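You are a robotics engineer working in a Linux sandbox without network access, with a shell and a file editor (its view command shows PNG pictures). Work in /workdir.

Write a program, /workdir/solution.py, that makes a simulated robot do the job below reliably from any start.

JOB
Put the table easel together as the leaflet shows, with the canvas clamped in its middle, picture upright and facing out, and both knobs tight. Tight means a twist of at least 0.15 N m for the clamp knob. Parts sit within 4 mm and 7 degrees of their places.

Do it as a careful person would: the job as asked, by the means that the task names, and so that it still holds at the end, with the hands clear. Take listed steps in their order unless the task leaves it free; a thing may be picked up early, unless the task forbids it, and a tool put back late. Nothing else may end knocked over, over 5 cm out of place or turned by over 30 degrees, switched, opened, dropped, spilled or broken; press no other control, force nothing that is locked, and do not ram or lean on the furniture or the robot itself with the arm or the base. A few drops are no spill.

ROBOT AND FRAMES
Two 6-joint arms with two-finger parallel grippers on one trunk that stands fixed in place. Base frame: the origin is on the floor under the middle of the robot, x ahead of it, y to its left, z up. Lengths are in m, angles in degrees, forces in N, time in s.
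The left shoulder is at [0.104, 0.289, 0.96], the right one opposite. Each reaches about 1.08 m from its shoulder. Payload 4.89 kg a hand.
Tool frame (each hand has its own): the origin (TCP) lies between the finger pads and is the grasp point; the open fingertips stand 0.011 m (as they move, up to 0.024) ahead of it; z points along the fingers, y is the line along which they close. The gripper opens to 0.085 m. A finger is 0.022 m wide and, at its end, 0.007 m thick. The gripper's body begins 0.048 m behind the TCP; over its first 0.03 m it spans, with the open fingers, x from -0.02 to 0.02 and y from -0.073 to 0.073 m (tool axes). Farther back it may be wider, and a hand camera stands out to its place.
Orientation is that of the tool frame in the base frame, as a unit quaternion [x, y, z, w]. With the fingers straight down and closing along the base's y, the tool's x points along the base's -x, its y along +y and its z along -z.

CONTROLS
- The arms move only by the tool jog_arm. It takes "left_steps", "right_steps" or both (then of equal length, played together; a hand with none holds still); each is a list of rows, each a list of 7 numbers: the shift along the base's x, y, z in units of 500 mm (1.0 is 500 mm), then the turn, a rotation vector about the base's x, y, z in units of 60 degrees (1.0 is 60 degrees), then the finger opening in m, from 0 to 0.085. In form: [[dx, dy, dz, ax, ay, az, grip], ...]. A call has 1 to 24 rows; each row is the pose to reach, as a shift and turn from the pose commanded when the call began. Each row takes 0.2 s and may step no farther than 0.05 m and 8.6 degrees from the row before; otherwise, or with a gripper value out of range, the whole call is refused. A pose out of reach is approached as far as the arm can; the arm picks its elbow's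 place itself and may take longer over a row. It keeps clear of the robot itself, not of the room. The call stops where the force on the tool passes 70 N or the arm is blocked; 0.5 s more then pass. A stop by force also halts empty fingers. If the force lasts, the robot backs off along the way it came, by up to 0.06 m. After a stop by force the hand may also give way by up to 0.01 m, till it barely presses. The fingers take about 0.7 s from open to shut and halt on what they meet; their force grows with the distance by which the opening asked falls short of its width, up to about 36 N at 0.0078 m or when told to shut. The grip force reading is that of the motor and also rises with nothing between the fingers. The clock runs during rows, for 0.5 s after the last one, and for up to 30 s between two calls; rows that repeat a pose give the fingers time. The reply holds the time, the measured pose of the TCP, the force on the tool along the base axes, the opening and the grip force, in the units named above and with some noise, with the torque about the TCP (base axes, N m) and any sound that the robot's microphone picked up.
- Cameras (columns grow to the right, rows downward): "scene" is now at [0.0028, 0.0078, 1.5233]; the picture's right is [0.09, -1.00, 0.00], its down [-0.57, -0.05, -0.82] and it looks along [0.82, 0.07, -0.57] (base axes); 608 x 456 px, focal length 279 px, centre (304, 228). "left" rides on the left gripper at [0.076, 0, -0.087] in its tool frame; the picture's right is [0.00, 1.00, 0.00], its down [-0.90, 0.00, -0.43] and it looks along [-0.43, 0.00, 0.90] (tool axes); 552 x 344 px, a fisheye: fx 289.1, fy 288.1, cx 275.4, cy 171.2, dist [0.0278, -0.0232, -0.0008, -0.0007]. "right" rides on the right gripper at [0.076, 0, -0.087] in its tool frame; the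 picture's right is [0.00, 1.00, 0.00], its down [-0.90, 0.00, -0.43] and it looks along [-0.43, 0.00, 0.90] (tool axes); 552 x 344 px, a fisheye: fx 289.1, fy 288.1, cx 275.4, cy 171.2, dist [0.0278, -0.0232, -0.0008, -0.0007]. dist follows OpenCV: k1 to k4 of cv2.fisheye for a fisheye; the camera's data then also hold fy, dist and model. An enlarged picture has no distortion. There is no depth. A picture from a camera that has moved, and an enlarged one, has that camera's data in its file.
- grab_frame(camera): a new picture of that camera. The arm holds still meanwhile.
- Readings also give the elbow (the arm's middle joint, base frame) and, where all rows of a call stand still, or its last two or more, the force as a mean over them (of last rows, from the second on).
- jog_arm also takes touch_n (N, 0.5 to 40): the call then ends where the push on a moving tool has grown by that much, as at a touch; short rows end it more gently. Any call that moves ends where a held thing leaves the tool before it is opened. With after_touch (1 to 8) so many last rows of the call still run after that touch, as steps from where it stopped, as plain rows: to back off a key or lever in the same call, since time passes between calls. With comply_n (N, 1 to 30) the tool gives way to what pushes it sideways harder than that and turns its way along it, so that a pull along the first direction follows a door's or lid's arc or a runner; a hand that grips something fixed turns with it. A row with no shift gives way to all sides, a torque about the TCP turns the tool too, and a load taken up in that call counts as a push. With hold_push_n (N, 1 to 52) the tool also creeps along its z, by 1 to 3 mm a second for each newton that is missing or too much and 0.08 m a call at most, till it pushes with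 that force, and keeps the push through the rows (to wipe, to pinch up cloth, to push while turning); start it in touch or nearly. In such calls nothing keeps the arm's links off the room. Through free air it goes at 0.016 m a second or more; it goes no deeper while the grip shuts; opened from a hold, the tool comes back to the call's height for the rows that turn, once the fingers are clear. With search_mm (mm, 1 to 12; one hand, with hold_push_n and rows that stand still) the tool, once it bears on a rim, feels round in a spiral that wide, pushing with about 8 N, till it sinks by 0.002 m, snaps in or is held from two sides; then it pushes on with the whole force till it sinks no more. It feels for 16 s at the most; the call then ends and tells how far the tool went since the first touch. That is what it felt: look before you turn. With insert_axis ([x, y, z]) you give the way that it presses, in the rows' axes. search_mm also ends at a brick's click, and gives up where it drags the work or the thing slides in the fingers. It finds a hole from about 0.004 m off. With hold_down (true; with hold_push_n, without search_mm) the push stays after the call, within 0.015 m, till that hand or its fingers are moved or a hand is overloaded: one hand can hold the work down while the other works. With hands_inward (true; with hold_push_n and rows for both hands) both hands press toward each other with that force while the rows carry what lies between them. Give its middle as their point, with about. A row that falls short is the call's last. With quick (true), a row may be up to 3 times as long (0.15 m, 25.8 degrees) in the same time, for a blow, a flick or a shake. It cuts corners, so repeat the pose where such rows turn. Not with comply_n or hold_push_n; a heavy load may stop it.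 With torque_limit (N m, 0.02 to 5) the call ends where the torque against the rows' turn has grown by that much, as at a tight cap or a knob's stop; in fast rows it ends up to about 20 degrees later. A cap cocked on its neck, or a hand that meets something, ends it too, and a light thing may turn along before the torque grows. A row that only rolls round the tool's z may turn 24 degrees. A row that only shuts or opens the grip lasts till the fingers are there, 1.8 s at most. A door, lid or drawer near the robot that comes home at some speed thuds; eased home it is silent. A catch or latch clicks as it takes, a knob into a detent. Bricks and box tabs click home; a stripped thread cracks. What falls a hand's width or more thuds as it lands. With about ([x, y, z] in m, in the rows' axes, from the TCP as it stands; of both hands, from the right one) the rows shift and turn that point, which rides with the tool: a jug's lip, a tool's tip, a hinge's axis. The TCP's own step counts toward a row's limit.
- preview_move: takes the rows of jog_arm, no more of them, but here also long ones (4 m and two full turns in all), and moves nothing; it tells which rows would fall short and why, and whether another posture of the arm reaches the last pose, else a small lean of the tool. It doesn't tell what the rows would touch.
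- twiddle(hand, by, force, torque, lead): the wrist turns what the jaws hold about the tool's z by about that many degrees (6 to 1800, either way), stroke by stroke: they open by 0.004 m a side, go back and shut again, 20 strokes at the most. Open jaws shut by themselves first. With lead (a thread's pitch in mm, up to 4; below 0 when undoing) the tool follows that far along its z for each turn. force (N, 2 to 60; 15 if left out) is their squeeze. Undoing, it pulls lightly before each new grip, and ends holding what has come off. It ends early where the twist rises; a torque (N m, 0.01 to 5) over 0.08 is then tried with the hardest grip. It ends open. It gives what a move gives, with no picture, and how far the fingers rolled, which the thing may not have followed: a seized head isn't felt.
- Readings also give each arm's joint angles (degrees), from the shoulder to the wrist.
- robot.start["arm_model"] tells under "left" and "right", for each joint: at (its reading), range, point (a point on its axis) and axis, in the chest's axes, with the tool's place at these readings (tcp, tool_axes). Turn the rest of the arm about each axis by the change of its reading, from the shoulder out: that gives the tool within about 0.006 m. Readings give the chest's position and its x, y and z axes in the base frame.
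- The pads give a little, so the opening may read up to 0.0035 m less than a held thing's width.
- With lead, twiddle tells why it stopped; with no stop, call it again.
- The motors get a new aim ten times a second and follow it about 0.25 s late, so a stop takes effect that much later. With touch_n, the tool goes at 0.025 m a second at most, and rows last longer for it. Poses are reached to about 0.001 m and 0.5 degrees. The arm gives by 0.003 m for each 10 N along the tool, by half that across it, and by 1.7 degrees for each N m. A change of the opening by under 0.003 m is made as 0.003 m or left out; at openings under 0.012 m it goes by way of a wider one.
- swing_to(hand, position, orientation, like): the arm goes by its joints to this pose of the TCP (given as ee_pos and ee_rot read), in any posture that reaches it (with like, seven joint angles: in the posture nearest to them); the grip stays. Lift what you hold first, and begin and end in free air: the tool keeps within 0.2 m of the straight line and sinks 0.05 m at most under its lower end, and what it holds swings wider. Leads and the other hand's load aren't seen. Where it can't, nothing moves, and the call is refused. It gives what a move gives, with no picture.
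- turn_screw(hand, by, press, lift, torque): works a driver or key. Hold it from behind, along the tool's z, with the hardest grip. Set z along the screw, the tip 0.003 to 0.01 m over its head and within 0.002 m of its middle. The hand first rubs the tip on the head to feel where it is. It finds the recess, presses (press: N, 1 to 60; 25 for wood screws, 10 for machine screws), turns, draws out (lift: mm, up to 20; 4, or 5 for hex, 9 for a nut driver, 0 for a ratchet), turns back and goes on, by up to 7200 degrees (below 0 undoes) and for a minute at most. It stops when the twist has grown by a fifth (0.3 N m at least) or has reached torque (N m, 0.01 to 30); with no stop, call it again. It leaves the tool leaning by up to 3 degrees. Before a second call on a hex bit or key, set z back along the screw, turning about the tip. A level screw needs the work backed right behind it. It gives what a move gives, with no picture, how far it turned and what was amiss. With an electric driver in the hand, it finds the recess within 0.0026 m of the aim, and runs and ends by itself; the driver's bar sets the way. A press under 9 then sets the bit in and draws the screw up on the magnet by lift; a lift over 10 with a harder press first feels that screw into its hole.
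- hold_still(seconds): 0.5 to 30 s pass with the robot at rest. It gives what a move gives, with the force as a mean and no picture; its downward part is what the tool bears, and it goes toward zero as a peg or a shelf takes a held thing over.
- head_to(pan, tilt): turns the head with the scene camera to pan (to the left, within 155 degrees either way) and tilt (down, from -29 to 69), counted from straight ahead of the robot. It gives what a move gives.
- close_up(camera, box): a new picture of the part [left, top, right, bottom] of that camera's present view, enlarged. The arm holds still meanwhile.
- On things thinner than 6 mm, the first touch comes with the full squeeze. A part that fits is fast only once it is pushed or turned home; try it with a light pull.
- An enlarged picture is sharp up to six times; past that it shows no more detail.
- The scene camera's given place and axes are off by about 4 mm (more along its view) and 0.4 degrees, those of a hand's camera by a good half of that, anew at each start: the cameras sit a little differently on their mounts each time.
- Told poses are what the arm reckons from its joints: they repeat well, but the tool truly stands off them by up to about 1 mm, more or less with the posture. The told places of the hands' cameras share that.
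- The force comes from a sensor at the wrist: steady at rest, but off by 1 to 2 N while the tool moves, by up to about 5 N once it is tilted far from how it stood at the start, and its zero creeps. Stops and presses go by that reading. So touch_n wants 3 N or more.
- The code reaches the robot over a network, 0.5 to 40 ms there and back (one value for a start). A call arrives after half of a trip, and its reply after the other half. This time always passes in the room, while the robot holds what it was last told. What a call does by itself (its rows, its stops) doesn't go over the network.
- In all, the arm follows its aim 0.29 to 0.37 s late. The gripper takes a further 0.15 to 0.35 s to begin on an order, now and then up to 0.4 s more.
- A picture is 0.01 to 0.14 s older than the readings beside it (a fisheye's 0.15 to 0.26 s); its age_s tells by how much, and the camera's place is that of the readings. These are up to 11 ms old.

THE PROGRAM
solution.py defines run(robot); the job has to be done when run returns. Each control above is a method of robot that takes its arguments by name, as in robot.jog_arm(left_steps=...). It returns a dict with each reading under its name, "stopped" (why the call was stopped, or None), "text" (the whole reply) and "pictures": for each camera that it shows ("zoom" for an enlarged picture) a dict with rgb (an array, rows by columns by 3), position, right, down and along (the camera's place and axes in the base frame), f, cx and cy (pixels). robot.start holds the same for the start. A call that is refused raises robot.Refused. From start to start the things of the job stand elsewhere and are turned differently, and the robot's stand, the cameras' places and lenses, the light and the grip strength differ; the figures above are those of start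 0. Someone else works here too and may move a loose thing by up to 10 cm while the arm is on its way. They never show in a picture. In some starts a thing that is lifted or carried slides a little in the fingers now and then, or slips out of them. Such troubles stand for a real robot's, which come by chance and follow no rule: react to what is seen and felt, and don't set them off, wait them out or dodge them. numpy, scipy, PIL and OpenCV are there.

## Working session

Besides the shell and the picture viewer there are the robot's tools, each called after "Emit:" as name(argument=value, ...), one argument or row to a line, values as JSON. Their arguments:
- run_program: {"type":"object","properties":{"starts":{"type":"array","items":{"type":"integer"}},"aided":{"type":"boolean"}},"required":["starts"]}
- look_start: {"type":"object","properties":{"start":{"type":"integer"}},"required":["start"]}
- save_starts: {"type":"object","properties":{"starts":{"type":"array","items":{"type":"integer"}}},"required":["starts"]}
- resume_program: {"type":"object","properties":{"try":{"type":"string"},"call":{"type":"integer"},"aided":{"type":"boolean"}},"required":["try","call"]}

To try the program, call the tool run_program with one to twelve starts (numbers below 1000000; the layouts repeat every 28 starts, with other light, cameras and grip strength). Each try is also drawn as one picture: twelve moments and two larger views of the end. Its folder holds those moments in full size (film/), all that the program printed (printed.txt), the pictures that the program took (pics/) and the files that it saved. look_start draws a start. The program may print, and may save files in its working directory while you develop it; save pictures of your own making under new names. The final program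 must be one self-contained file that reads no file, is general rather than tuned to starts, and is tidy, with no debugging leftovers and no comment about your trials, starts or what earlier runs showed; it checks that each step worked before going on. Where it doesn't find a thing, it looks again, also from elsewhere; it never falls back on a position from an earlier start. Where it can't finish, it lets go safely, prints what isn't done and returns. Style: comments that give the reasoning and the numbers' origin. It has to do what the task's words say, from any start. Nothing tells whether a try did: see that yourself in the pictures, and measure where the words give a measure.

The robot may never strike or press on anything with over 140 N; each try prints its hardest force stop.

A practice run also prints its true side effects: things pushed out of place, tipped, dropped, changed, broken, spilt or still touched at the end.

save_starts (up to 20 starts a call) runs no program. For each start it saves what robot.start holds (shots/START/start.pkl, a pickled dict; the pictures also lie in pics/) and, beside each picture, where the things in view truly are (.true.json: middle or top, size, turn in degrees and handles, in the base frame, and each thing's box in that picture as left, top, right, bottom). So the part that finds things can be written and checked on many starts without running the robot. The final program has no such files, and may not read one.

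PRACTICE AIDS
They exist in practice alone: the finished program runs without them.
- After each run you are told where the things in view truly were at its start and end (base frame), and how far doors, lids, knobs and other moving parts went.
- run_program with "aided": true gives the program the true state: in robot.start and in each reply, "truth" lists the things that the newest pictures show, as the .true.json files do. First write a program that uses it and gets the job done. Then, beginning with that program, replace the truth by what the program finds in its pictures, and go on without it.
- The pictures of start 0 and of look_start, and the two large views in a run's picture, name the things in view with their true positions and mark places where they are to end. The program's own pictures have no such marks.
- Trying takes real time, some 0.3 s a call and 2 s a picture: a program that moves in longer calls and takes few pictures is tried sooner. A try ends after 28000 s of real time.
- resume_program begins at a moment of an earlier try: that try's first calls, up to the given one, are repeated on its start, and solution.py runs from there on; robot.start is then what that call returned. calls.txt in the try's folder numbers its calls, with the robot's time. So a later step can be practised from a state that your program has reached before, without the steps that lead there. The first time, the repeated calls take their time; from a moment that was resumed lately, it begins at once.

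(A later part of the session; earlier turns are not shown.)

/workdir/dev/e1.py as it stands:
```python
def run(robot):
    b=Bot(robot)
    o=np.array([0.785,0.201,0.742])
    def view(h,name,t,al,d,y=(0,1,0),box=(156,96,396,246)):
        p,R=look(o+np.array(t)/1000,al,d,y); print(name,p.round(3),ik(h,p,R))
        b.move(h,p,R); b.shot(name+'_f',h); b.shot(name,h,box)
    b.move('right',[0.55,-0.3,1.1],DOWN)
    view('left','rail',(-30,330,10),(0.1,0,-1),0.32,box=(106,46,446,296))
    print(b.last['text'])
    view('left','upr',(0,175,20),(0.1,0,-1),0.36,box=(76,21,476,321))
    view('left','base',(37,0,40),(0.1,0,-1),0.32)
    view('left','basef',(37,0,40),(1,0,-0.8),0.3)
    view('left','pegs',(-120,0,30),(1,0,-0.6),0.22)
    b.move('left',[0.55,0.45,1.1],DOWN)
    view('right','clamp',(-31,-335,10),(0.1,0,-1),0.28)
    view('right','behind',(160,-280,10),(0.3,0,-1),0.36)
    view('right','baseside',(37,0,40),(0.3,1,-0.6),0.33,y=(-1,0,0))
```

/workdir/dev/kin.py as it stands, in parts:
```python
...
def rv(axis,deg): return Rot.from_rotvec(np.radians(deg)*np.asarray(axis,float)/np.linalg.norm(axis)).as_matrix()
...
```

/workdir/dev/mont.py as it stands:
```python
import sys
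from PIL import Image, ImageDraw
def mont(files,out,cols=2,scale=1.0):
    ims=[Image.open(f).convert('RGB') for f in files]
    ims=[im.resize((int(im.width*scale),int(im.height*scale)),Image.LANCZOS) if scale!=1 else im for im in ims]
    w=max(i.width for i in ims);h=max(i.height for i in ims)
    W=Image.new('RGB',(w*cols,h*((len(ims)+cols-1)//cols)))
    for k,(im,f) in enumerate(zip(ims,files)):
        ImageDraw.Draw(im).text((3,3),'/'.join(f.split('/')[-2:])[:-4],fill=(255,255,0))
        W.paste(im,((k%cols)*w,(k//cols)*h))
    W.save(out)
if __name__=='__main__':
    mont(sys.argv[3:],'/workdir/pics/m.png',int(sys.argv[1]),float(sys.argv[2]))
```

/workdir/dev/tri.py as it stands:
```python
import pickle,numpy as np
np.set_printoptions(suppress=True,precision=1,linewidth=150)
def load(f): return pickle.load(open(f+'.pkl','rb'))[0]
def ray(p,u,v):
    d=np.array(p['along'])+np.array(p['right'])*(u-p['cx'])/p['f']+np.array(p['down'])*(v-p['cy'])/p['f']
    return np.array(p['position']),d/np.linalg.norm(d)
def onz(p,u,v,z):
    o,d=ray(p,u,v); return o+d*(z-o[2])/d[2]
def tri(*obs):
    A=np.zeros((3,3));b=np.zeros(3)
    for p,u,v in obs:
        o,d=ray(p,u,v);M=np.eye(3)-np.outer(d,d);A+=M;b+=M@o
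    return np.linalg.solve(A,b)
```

```bash
cd /workdir/dev; python3 - <<'EOF'
from tri import *
from kin import *
R='/workdir/runs/005_start0/'
print(pickle.load(open(R+'grip_y.pkl','rb'))[1])
DOWN=np.diag([-1.,1,-1])
def T(name,pts,off,axis,M):
    p,r=pickle.load(open(R+name+'.pkl','rb'))
    t=np.array([0.6,0.1,0.95])
    out=[]
    for u,v in pts:
        o,d=ray(p,(u-off[0])/0.9,(v-off[1])/0.9); o=M.T@(o-t); d=M.T@d
        q=o-d*o[axis]/d[axis]; out.append(tuple(int(x) for x in (np.delete(q,axis)*1000).round()))
    print(name,out)
T('grip_y',[(237,163),(260,163),(231,210),(266,210),(226,255),(270,255),(224,315),(272,315),(203,325),(293,325),(179,294),(179,338),(362,294),(372,320),(324,311),(335,336),(199,450),(297,450)],(0,0),1,DOWN)
M=rv(Z,90)@DOWN
T('grip_x',[(729,165),(760,165),(722,175),(767,175),(708,217),(781,217),(664,272),(825,272),(690,300),(797,300),(695,380),(792,380)],(496,0),0,M)
T('grip_xo',[(1178,181),(1190,181),(1288,181),(1300,181),(1170,192),(1307,192),(1147,235),(1331,235),(1152,303),(1326,303),(1238,250)],(992,0),0,M)
T('peg_x',[(722,583),(750,583),(711,597),(760,597),(691,733),(783,733),(691,865),(640,729),(834,729),(602,777),(587,810),(885,810)],(496,496),0,M)
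EOF
```

```text
{'stopped': None, 'text': '1.37 times; it has an f, cx and cy of its own', '1.37 times; it has an f, cx and cy of its own': '', 'truth': [{'name': 'easel upright', 'centre': [0.785, 0.406, 0.757], 'size': [0.022, 0.014, 0.3], 'yaw': -90.0, 'tilt': 90, 'foot_top_z': [0.75, 0.764]}, {'name': 'ledge peg', 'centre': [0.6, 0.1, 0.924], 'size': [0.014, 0.014, 0.04], 'yaw': -90.0, 'tilt': 0, 'foot_top_z': [0.904, 0.944]}, {'name': 'easel upright', 'centre': [0.785, 0.346, 0.757], 'size': [0.022, 0.014, 0.3], 'yaw': -90.0, 'tilt': 90, 'foot_top_z': [0.75, 0.764]}, {'name': 'ledge peg', 'centre': [0.665, 0.151, 0.768], 'size': [0.014, 0.014, 0.04], 'yaw': -90.0, 'tilt': 0, 'foot_top_z': [0.748, 0.788]}, {'name': 'easel ledge', 'centre': [0.755, 0.477, 0.753], 'size': [0.2, 0.049, 0.023], 'yaw': 0.0, 'tilt': 0, 'foot_top_z': [0.742, 0.765]}, {'name': 'painted canvas', 'centre': [0.895, -0.079, 0.807], 'size': [0.16, 0.016, 0.13], 'yaw': -90.0, 'tilt': 0, 'foot_top_z': [0.742, 0.872]}, {'name': 'canvas clamp', 'centre': [0.754, -0.134, 0.753], 'size': [0.156, 0.049, 0.023], 'yaw': -106.0, 'tilt': 0, 'foot_top_z': [0.742, 0.765]}, {'name': 'easel top rail', 'centre': [0.755, 0.566, 0.748], 'size': [0.15, 0.022, 0.012], 'yaw': 0.0, 'tilt': 0, 'foot_top_z': [0.742, 0.754]}, {'name': 'rinsing cup', 'centre': [0.737, 0.008, 0.763], 'size': [0.04, 0.04, 0.042], 'yaw': -155.0, 'tilt': 0, 'foot_top_z': [0.742, 0.784]}, {'name': 'clamp knob', 'centre': [0.637, -0.103, 0.75], 'size': [0.028, 0.028, 0.016], 'yaw': 14.0, 'tilt': 0, 'foot_top_z': [0.742, 0.758]}, {'name': 'easel parts board', 'centre': [0.785, 0.201, 0.75], 'size': [0.82, 0.32, 0.04], 'yaw': -90.0, 'tilt': 0, 'foot_top_z': [0.73, 0.77]}, {'name': 'easel base', 'centre': [0.822, 0.201, 0.776], 'size': [0.19, 0.177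, 0.069], 'yaw': -90.0, 'tilt': 0, 'foot_top_z': [0.742, 0.811]}, {'name': 'manikin hand', 'centre': [0.755, -0.284, 0.764], 'size': [0.021, 0.014, 0.044], 'yaw': -90.0, 'tilt': 0, 'foot_top_z': [0.742, 0.786]}, {'name': 'manikin forearm', 'centre': [0.755, -0.349, 0.77], 'size': [0.017, 0.017, 0.056], 'yaw': -90.0, 'tilt': 0, 'foot_top_z': [0.742, 0.798]}, {'name': 'manikin waist', 'centre': [0.673, -0.379, 0.751], 'size': [0.032, 0.032, 0.018], 'yaw': -90.0, 'tilt': 0, 'foot_top_z': [0.742, 0.76]}, {'name': 'manikin hips', 'centre': [0.855, -0.274, 0.777], 'size': [0.062, 0.037, 0.07], 'yaw': -90.0, 'tilt': 0, 'foot_top_z': [0.742, 0.812]}]}
grip_y [(-11, 23), (9, 24), (-16, -19), (14, -18), (-20, -58), (17, -57), (-21, -107), (19, -107), (-37, -115), (36, -115), (-58, -90), (-57, -126), (93, -89), (100, -110), (61, -103), (70, -123), (-38, -210), (38, -209)]
grip_x [(-14, 23), (13, 23), (-20, 13), (19, 13), (-32, -24), (30, -24), (-68, -71), (66, -71), (-45, -94), (43, -94), (-40, -157), (37, -157)]
grip_xo [(-54, 8), (-44, 8), (41, 8), (51, 8), (-61, -1), (57, -1), (-79, -39), (76, -39), (-73, -96), (70, -96), (-2, -52)]
peg_x [(-3, 43), (1, 43), (-5, 41), (2, 41), (-8, 21), (5, 21), (-8, 2), (-15, 22), (13, 22), (-20, 15), (-22, 10), (20, 10)]
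```

```bash
cd /workdir/dev
cat > s0_head.py <<'EOF'
"""Puts the table easel together, in the order of its leaflet."""
import itertools

import cv2
import numpy as np
from scipy.spatial.transform import Rotation

MM = 0.001
X, Y, Z = np.eye(3)


# ---------------------------------------------------------------------------
# Poses (4 x 4 matrices, lengths in m, angles in degrees)
# ---------------------------------------------------------------------------

def unit(v):
    v = np.asarray(v, float)
    return v / np.linalg.norm(v, axis=-1, keepdims=True)


def pose(place=(0, 0, 0), axes=np.eye(3)):
    T = np.eye(4)
    T[:3, :3], T[:3, 3] = axes, place
    return T


def shift(x=0.0, y=0.0, z=0.0):
    """A shift given in mm."""
    return pose(np.array([x, y, z]) * MM)


def turn(axis, degrees):
    return pose(axes=Rotation.from_rotvec(unit(axis) * degrees, degrees=True).as_matrix())


def frame(place, z, y):
    """The pose with this z axis whose y axis is nearest to y."""
    z = unit(z)
    y = unit(y - z * np.dot(y, z))
    return pose(place, np.column_stack([np.cross(y, z), y, z]))


def inv(T):
    return pose(-T[:3, :3].T @ T[:3, 3], T[:3, :3].T)


def apply(T, points):
    return np.asarray(points) @ T[:3, :3].T + T[:3, 3]


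def moved(T, by):
    """T shifted along the axes that it is given in."""
    return pose(T[:3, 3] + by, T[:3, :3])


def twist(step):
    """A small motion: a shift and a rotation vector (radians)."""
    return pose(step[:3], Rotation.from_rotvec(step[3:]).as_matrix())


def rotation_between(A, B):
    """The rotation vector (degrees) that takes A's axes to B's."""
    return Rotation.from_matrix(B[:3, :3] @ A[:3, :3].T).as_rotvec(degrees=True)


def gap(A, B):
    """Distance (m) and angle (degrees) between two poses."""
    return np.linalg.norm(A[:3, 3] - B[:3, 3]), np.linalg.norm(rotation_between(A, B))


def between(A, B, share):
    spin = Rotation.from_rotvec(rotation_between(A, B) * share, degrees=True).as_matrix()
    return pose(A[:3, 3] + share * (B[:3, 3] - A[:3, 3]), spin @ A[:3, :3])


def angle(a, b):
    return np.degrees(np.arccos(np.clip(unit(a) @ unit(b), -1, 1)))


EOF
cat > s1_shape.py <<'EOF'
# ---------------------------------------------------------------------------
# Shapes: solids (for collisions and for what hides what) and edges (to be seen)
# ---------------------------------------------------------------------------

class Shape:
    """A rigid thing made of boxes and cylinders. Its builders take mm."""

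    def __init__(self):
        self.boxes, self.cylinders = [], []     # (pose, half sizes); cylinders run along z
        self.points, self.tangents = np.zeros((0, 3)), np.zeros((0, 3))

    def _edge(self, points, tangents, at):
        self.points = np.vstack([self.points, apply(at, points * MM)])
        self.tangents = np.vstack([self.tangents, tangents @ at[:3, :3].T])

    def line(self, a, b, at=np.eye(4)):
        """Edge points 1 mm apart; the last millimetre at a corner is left out."""
        a, b = np.array(a, float), np.array(b, float)
        length = np.linalg.norm(b - a)
        share = np.linspace(1, length - 1, max(2, round(length) - 1))[:, None] / length
        self._edge(a + share * (b - a), np.tile(unit(b - a), (len(share), 1)), at)
        return self

    def rect(self, xs, ys, z, at=np.eye(4)):
        for x in xs:
            self.line((x, ys[0], z), (x, ys[1], z), at)
        for y in ys:
            self.line((xs[0], y, z), (xs[1], y, z), at)
        return self

    def ring(self, radius, z, at=np.eye(4)):
        a = np.linspace(0, 2 * np.pi, max(40, round(6 * radius)), endpoint=False)
        self._edge(np.column_stack([radius * np.cos(a), radius * np.sin(a), 0 * a + z]),
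                   np.column_stack([-np.sin(a), np.cos(a), 0 * a]), at)
        return self

    def box(self, xs, ys, zs, at=np.eye(4), edges=True):
        span = np.array([xs, ys, zs], float)
        self.boxes.append((at @ shift(*span.mean(1)), np.ptp(span, axis=1) / 2 * MM))
        if edges:
            for z in zs:
                self.rect(xs, ys, z, at)
            for x, y in itertools.product(xs, ys):
                self.line((x, y, zs[0]), (x, y, zs[1]), at)
        return self

    def cylinder(self, radius, zs, rims=(0, 1)):
        half = np.array([radius, radius, (zs[1] - zs[0]) / 2]) * MM
        self.cylinders.append((shift(z=np.mean(zs)), half))
        for end in rims:
            self.ring(radius, zs[end])
        return self

    def edges(self, eye):
        """Edge points and tangents, with the cylinders' outlines as seen from eye."""
        points, tangents = [self.points], [self.tangents]
        for at, (radius, _, half) in self.cylinders:
            bearing = np.arctan2(eye[1], eye[0])
            spread = np.arccos(min(1, radius / max(np.hypot(eye[0], eye[1]), 1e-6)))
            z = at[2, 3] + np.arange(-half + MM, half - 0.5 * MM, 0.7 * MM)
            for a in (bearing - spread, bearing + spread):
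                points.append(np.column_stack([0 * z + radius * np.cos(a),
                                               0 * z + radius * np.sin(a), z]))
                tangents.append(np.tile(Z, (len(z), 1)))
        return np.vstack(points), np.vstack(tangents)

    def hides(self, eye, points):
        """Which of the points (own frame) this shape hides from eye."""
        hidden = np.zeros(len(points), bool)
        for round_, solids in ((False, self.boxes), (True, self.cylinders)):
            for at, half in solids:
                half = half - 0.3 * MM          # so that a solid's own near edges stay in sight
                start = apply(inv(at), eye)
                way = apply(inv(at), points) - start + 1e-12
                ends = np.sort([(-half - start) / way, (half - start) / way], axis=0)
                enter, leave = ends[0].max(1), ends[1].min(1)
                if round_:
                    a, b = (way[:, :2] ** 2).sum(1), way[:, :2] @ start[:2]
                    root = b * b - a * (start[:2] @ start[:2] - half[0] ** 2)
                    root = np.sqrt(np.maximum(root, 0))
                    enter = np.maximum(enter, (-b - root) / a)
                    leave = np.minimum(leave, (-b + root) / a)
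                hidden |= (enter < leave) & (enter < 1) & (leave > 0)
        return hidden


EOF
cat > ba.py <<'EOF'
# dev: bundle adjustment of the dimensions
import sys,pickle
exec(open('s0_head.py').read()); exec(open('s1_shape.py').read())
from scipy.optimize import least_squares
np.set_printoptions(suppress=True,precision=2,linewidth=160)
D=dict(px0=-52,px1=125.5,py=95,pz=22,sx=52.5,sz=65,lean=12,bd=18,bw=85,so=55,sa=7.5,sb=11.5,cx=-22,cr=21,
 ua=7,ub=11,ul=275,uh=77.5,uhr=4,sr=3,
 l0=-33,l1=16,lt=15,lw=6,la=8,lb=12,lo=55,ly=100,
 c0=-33,c1=16,ca=8,cb=12,co=55,cy=78,
 rr=3.75,ro=55,ry=75,rx=11,
 hx0=-135,hx1=-105,hy=75,hz=26, tx0=12,tx1=27,ty0=-320,ty1=-220,tz=8, kx0=93,kx1=101,ky0=-330,ky1=-230,kz=18, ax=-75,ay0=120,ay1=230,aw=6,ax2=75)
def shapes(D):
    d=type('d',(),D)
    top=shift(d.sx,0,d.sz)@turn(Y,d.lean)
    base=Shape().box((d.px0,d.px1),(-d.py,d.py),(0,d.pz)).box((-d.bd,d.bd),(-d.bw,d.bw),(-50,0),top).ring(d.cr,d.pz,shift(d.cx))
    for s in(-1,1): base.rect((-d.sa,d.sa),(s*d.so-d.sb,s*d.so+d.sb),0,top)
    up=Shape().box((-d.ua,d.ua),(-d.ub,d.ub),(0,d.ul)).cylinder(d.sr,(d.ul,300),rims=(1,)).ring(d.uhr,-d.ua,shift(z=d.uh)@turn(Y,90))
    le=Shape().box((d.l0,d.l1),(-d.ly,d.ly),(0,d.lt)).box((d.l0,d.l0+d.lw),(-d.ly,d.ly),(d.lt,23))
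    cl=Shape().box((d.c0,d.c1),(-d.cy,d.cy),(0,15)).box((d.c0,d.c0+6),(-d.cy,d.cy),(-8,0))
    ra=Shape().box((-d.rx,d.rx),(-d.ry,d.ry),(0,12))
    for s in(-1,1):
        le.rect((-d.la,d.la),(s*d.lo-d.lb,s*d.lo+d.lb),d.lt); cl.rect((-d.ca,d.ca),(s*d.co-d.cb,s*d.co+d.cb),15); ra.ring(d.rr,12,shift(0,s*d.ro))
    bo=Shape().box((-160,160),(-410,410),(-12,0)).box((d.hx0,d.hx1),(-d.hy,d.hy),(0,d.hz)).box((d.tx0,d.tx1),(d.ty0,d.ty1),(0,d.tz)).box((d.kx0,d.kx1),(d.ky0,d.ky1),(0,d.kz))
    for x in (d.ax,d.ax2): bo.box((x-d.aw,x+d.aw),(d.ay0,d.ay1),(0,8))
    ca=Shape().box((-8,8),(-80,80),(0,130))
    return dict(base=base,up=up,ledge=le,clamp=cl,rail=ra,board=bo,canvas=ca)
O=pose((0.785,0.201,0.742))
bodies=[('base',O),('board',O),('up',O@shift(-150,145,15)@turn(Y,90)),('up',O@shift(-150,205,15)@turn(Y,90)),
 ('ledge',O@shift(-30,284.5,0)@turn(Z,90)),('rail',O@shift(-30,365,0)@turn(Z,90)),('canvas',O@shift(110,-280,0)),('clamp',O@shift(-31,-335,8)@turn(Z,-16)@shift(8.5))]
files=[('004',n,h) for n,h in [('rail',0),('upr',0),('base',0),('basef',0),('pegs',0),('clamp',1),('behind',1),('baseside',1)]]+[('005',n,h) for n,h in [('ledge2',0),('base2',0),('canvas',1),('canvas2',1),('peg_own',0)]]
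views=[]
for r,n,h in files:
    p=pickle.load(open(f'../runs/{r}_start0/{n}.pkl','rb'))[0]
    u,_,vt=np.linalg.svd(np.column_stack([p['right'],p['down'],p['along']]))
    views.append(dict(n=n,r=r,h=h,T=pose(p['position'],u@vt),f=p['f'],c=np.array([p['cx'],p['cy']]),rgb=p['rgb'],im=cv2.GaussianBlur(p['rgb'].astype(np.float32),(0,0),0.7)))
keys=list(D); nd=len(keys); nv=len(views)
x=np.zeros(nd+14+6*nv+6)
sig=np.r_[[2.]*nd,[3,3,3,.3,.3,.3,.3]*2,[.4,.4,.4,.04,.04,.04]*nv,[3,3,1,1,1,2]]
for k in('sx','sz','lean','kx0','kx1','kz','tx0','tx1','ax','ax2','ay0','ay1'): sig[keys.index(k)]=5
tw=lambda v: twist(np.r_[v[:3]*MM,np.radians(v[3:6])])
def state(x):
    S=shapes({k:D[k]+x[i] for i,k in enumerate(keys)})
    cams=[(v['T']@tw(x[nd+7*v['h']:])@tw(x[nd+14+6*i:]),v['f']*(1+x[nd+7*v['h']+6]/100)) for i,v in enumerate(views)]
    B=[(S[n],T@tw(x[-6:]) if n=='clamp' else T) for n,T in bodies]
    return cams,B
def proj(cam,v,P):
    q=apply(inv(cam[0]),P); return q[:,:2]/q[:,2:]*cam[1]+v['c']-0.5,q[:,2]
import builtins
# keep the number of edge points fixed while dimensions change
def line(self,a,b,at=np.eye(4)):
    a,b=np.array(a,float),np.array(b,float); share=np.linspace(.08,.92,14)[:,None]
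    self._edge(a+share*(b-a),np.tile(unit(b-a),(14,1)),at); return self
def ring(self,radius,z,at=np.eye(4)):
    a=np.linspace(0,2*np.pi,24,endpoint=False)
    self._edge(np.column_stack([radius*np.cos(a),radius*np.sin(a),0*a+z]),np.column_stack([-np.sin(a),np.cos(a),0*a]),at); return self
Shape.line=line; Shape.ring=ring
def allpts(B): return np.vstack([apply(T,s.points) for s,T in B]),np.vstack([s.tangents@T[:3,:3].T for s,T in B]),np.concatenate([[i]*len(s.points) for i,(s,T) in enumerate(B)])
x[nd:nd+3]=[-2.5,0,0]
for it,R in enumerate([10,8,6,4,3,2.5,2,2]):
    cams,B=state(x); P,Tn,who=allpts(B); obs=[]
    for i,v in enumerate(views):
        uv,z=proj(cams[i],v,P); t=proj(cams[i],v,P+Tn*MM)[0]-uv; t=unit(t+1e-9); n=t[:,::-1]*[1,-1]
        ok=(z>0.03)&(uv>8).all(1)&(uv<544).all(1)
        if v['r']=='005': ok&=who!=7
        for s,T in B: ok&=~s.hides(apply(inv(T),cams[i][0][:3,3]),apply(inv(T),P))
        I=np.where(ok)[0]; s=np.arange(-12,12.1,0.5)
        pr=0
        for k in(-2,0,2):
            g=(uv[I,None]+s[None,:,None]*n[I,None]+k*t[I,None]).astype(np.float32); pr=pr+cv2.remap(v['im'],g[...,0],g[...,1],cv2.INTER_LINEAR)/3
        m=np.linalg.norm(pr[:,2:]-pr[:,:-2],axis=2); ss=s[1:-1]
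        k=np.argmax(m*np.exp(-.5*(ss/R)**2)*(np.r_['1',np.zeros((len(m),1)),(m[:,1:-1]>=m[:,2:])&(m[:,1:-1]>=m[:,:-2]),np.zeros((len(m),1))]),1).clip(1,len(ss)-2); r=np.arange(len(k))
        off=ss[k]+0.5*0.5*(m[r,k-1]-m[r,k+1])/(m[r,k-1]-2*m[r,k]+m[r,k+1]-1e-9)
        good=(m[r,k]>4)&(abs(off)<1.5*R)&(pr.sum(2).min(1)>(0 if v['n']!='peg_own' else 90))
        obs.append((I[good],n[I][good],(uv[I]+off[:,None]*n[I])[good]))
    def res(x):
        cams,B=state(x); P=allpts(B)[0]
        r=np.concatenate([((proj(cams[i],views[i],P[I])[0]-q)*n).sum(1) for i,(I,n,q) in enumerate(obs)])
        return np.r_[np.sign(r)*np.sqrt(np.log1p((r/(R/5))**2))*.7,x/sig]
    x=least_squares(res,x,x_scale=sig,max_nfev=6).x
print({k:round(D[k]+x[i],2) for i,k in enumerate(keys)}.__repr__().replace('np.float64','').replace("'",''))
print('cams',x[nd:nd+14].reshape(2,7)); print(x[nd+14:].reshape(-1,6))
cams,B=state(x); P=allpts(B)[0]
from PIL import Image
for i,v in enumerate(views):
    I,n,q=obs[i]; uv=proj(cams[i],v,P[I])[0]; r=((uv-q)*n).sum(1); print(v['n'],len(I),np.median(abs(r)).round(2),end='; ')
    im=v['rgb'].copy()
    for a,e in zip(uv,r): cv2.circle(im,tuple(int(round(c)) for c in a),1,(0,255,0) if abs(e)<0.7 else (255,0,0),-1)
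    Image.fromarray(im).save(f'/tmp/ba_{v["n"]}.png')
EOF
time python3 ba.py; python3 mont.py 3 0.9 /tmp/ba_{upr,basef,baseside,ledge2,canvas2,clamp}.png
```

```text
{px0: (-52.08), px1: (124.68), py: (94.83), pz: (20.85), sx: (51.64), sz: (65.29), lean: (9.84), bd: (17.94), bw: (84.85), so: (55.01), sa: (7.13), sb: (11.19), cx: (-22.16), cr: (20.5), ua: (6.83), ub: (10.93), ul: (274.23), uh: (77.86), uhr: (3.67), sr: (0.12), l0: (-32.36), l1: (16.17), lt: (16.0), lw: (0.05), la: (7.75), lb: (11.84), lo: (55.02), ly: (99.92), c0: (-32.59), c1: (16.08), ca: (7.94), cb: (11.93), co: (55.02), cy: (78.08), rr: (3.73), ro: (55.11), ry: (74.93), rx: (10.89), hx0: (-135.1), hx1: (-105.17), hy: (74.83), hz: (27.93), tx0: (9.23), tx1: (24.71), ty0: (-319.83), ty1: (-220.11), tz: (6.58), kx0: (88.68), kx1: (100.08), ky0: (-330.27), ky1: (-230.27), kz: (21.92), ax: (-75.13), ay0: (125.2), ay1: (224.67), aw: (5.76), ax2: (74.69)}
cams [[-1.68 -1.11 -2.03 -0.14 -0.27  0.11  0.2 ]
 [ 0.66 -2.63  5.06  0.48 -0.15 -0.04 -0.24]]
[[-0.33 -0.27 -0.28  0.03  0.04  0.05]
 [ 0.29 -0.41  0.58  0.04  0.05  0.04]
 [-0.18 -0.21  0.54 -0.01  0.01 -0.01]
 [ 0.57  0.02  0.09 -0.03  0.   -0.03]
 [ 0.57 -0.1  -0.43 -0.06 -0.04 -0.08]
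 [-0.51  0.03  0.32  0.01 -0.03  0.  ]
 [-0.48  0.4   0.43 -0.04  0.   -0.04]
 [ 0.8  -0.23  0.72 -0.13  0.15  0.01]
 [-0.88  1.88 -0.   -0.29 -0.19  0.12]
 [-0.26 -0.59 -0.69  0.27  0.13 -0.09]
 [-0.55 -0.55 -1.1   0.08 -0.06 -0.08]
 [ 0.75  0.29 -0.28  0.09 -0.06  0.1 ]
 [ 0.18 -0.34  0.15  0.03  0.01  0.  ]
 [-0.63 -0.04  0.69 -0.49 -0.77  0.28]]
rail 879 0.23; upr 1335 0.21; base 571 0.16; basef 409 0.15; pegs 503 0.27; clamp 425 0.13; behind 477 0.18; baseside 992 0.24; ledge2 839 0.32; base2 667 0.22; canvas 358 0.26; canvas2 694 0.24; peg_own 60 0.13; 
real	4m58.030s
user	4m38.960s
sys	0m1.785s
```

View /workdir/pics/m.png

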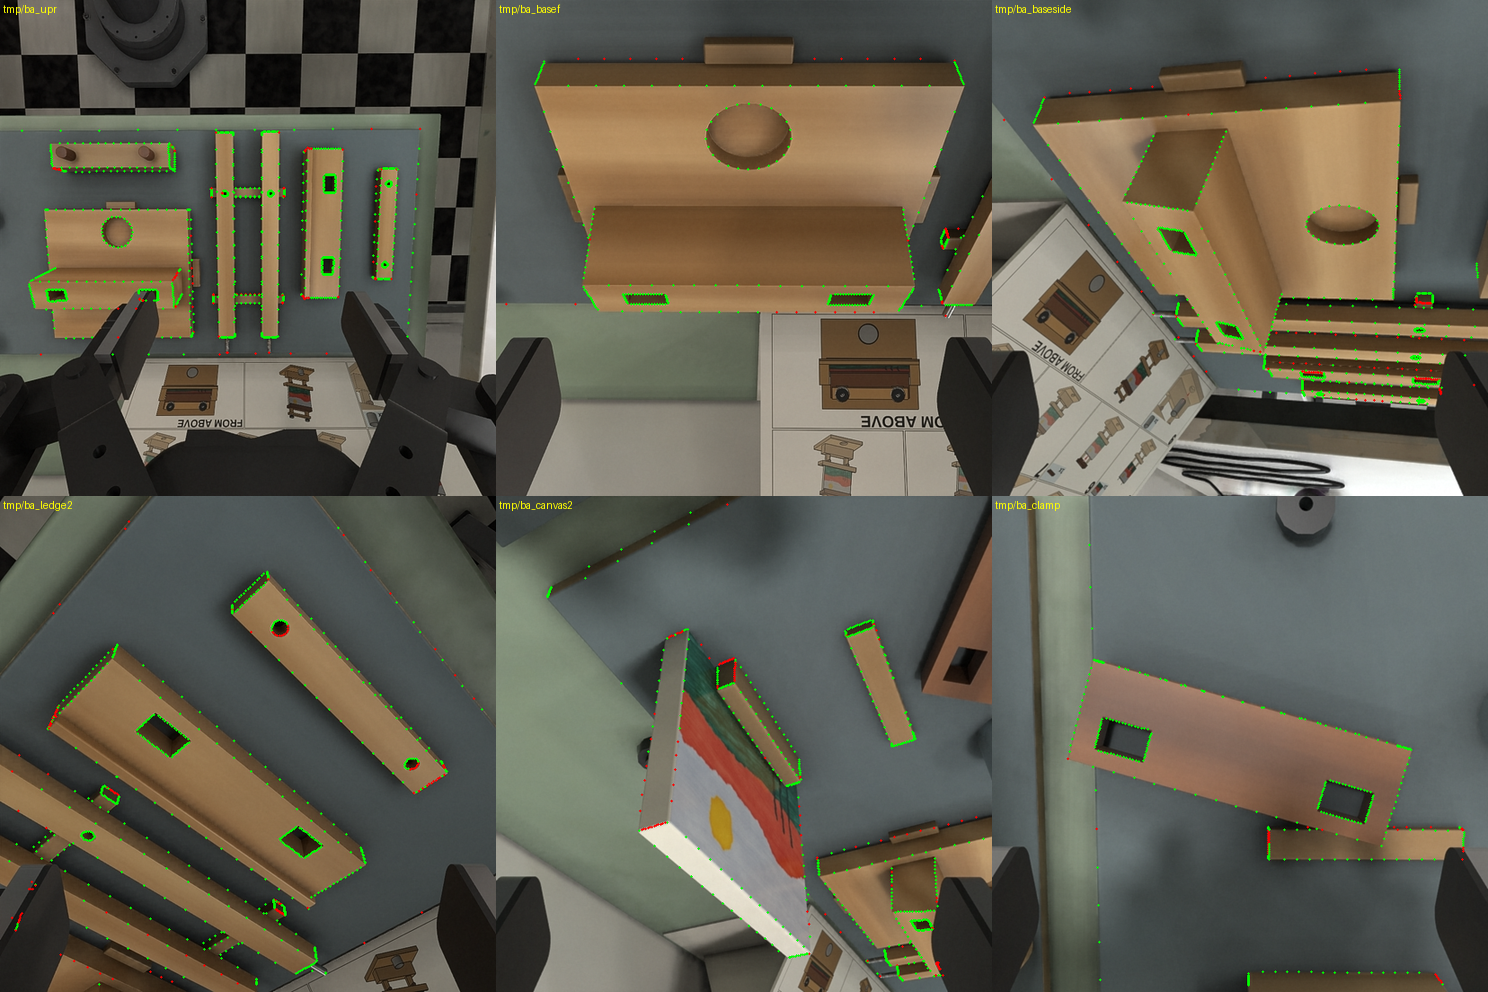

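```bash
cd /workdir/dev
python3 - <<'EOF'
import glob,pickle,json,numpy as np
seen={}
for f in glob.glob('/workdir/runs/00[45]*/*.pkl'):
    for t in pickle.load(open(f,'rb'))[1].get('truth',[]):
        seen[(t['name'],tuple(((np.array(t['centre'])-[0.785,0.201,0.742])*1000).round().astype(int).tolist()))]=t
for i in range(28):
    T=[t for c in ('scene','left','right') for t in json.load(open(f'/workdir/shots/{i}/pics/000_{c}.true.json'))['things']]
    o=np.array([t for t in T if t['name']=='easel ledge'][0]['centre'])+[0.03,-0.276,0]; o[2]=0.742
    for t in T: seen[(t['name'],tuple(((np.array(t['centre'])-o)*1000).round().astype(int).tolist()))]=t
for k in sorted(seen):
    if not any(w in k[0] for w in('clamp','cup','peg','upright')): print(k,seen[k]['size'],seen[k]['yaw'])
from tri import *
p=json.load(open('/workdir/runs/001_start0/pics/000_scene.json')); o=np.array([0.785,0.201,0.742])
for n,u,v,z in [('table back',300,225,.73),('table back',470,232,.73),('table fl',141,304,.73),('table fr',600,345,.73),('leaf bl',184,246,.73),('leaf br',276,249,.73),('mleaf bl',473,260,.73),('mleaf br',577,265,.73),('white',150,255,.75),('white',60,350,.75)]:
    print(n,(onz(p,u,v,z)-o)*1000)
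p=json.load(open('/workdir/runs/001_start0/pics/001_zoom.json')); q=load('/workdir/runs/004_start0/baseside')
for u,v in [(23,38),(541,60)]:
    a,d=ray(p,u,v); print([((a+d*(x-a[0])/d[0]-o)*1000).round() for x in (1.0,1.05)])
EOF
```

```text
('easel base', (37, 0, 34)) [0.19, 0.177, 0.069] -90.0
('easel leaflet', (267, 220, 121)) [0.42, 0.193, 0.265] -90.0
('easel ledge', (-30, 276, 11)) [0.2, 0.049, 0.023] 0.0
('easel parts board', (0, 0, 8)) [0.82, 0.32, 0.04] -90.0
('easel top rail', (-30, 365, 6)) [0.15, 0.022, 0.012] 0.0
('manikin forearm', (-30, -550, 28)) [0.017, 0.017, 0.056] -90.0
('manikin hand', (-30, -485, 22)) [0.021, 0.014, 0.044] -90.0
('manikin hips', (70, -475, 35)) [0.062, 0.037, 0.07] -90.0
('manikin shin', (59, -615, 50)) [0.022, 0.044, 0.1] -90.0
('manikin thigh', (70, -552, 46)) [0.027, 0.027, 0.092] -90.0
('manikin upper arm', (-30, -615, 34)) [0.019, 0.019, 0.069] -90.0
('manikin waist', (-112, -580, 9)) [0.032, 0.032, 0.018] -90.0
('painted canvas', (110, -280, 65)) [0.16, 0.016, 0.13] -90.0
table back [375.4 -71.8 -12. ]
table back [ 387.2 -901.4  -12. ]
table fl [-172.3  444.3  -12. ]
table fr [ -201.1 -1063.9   -12. ]
leaf bl [161.  436.5 -12. ]
leaf br [176.1  16.5 -12. ]
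mleaf bl [ 176.  -832.7  -12. ]
mleaf br [  181.2 -1252.    -12. ]
white [ 65.6 537.7   8. ]
white [-373.   571.3    8. ]
[array([215., 380., 306.]), array([265., 408., 282.])]
[array([215.,  -2., 305.]), array([265.,   7., 281.])]
```

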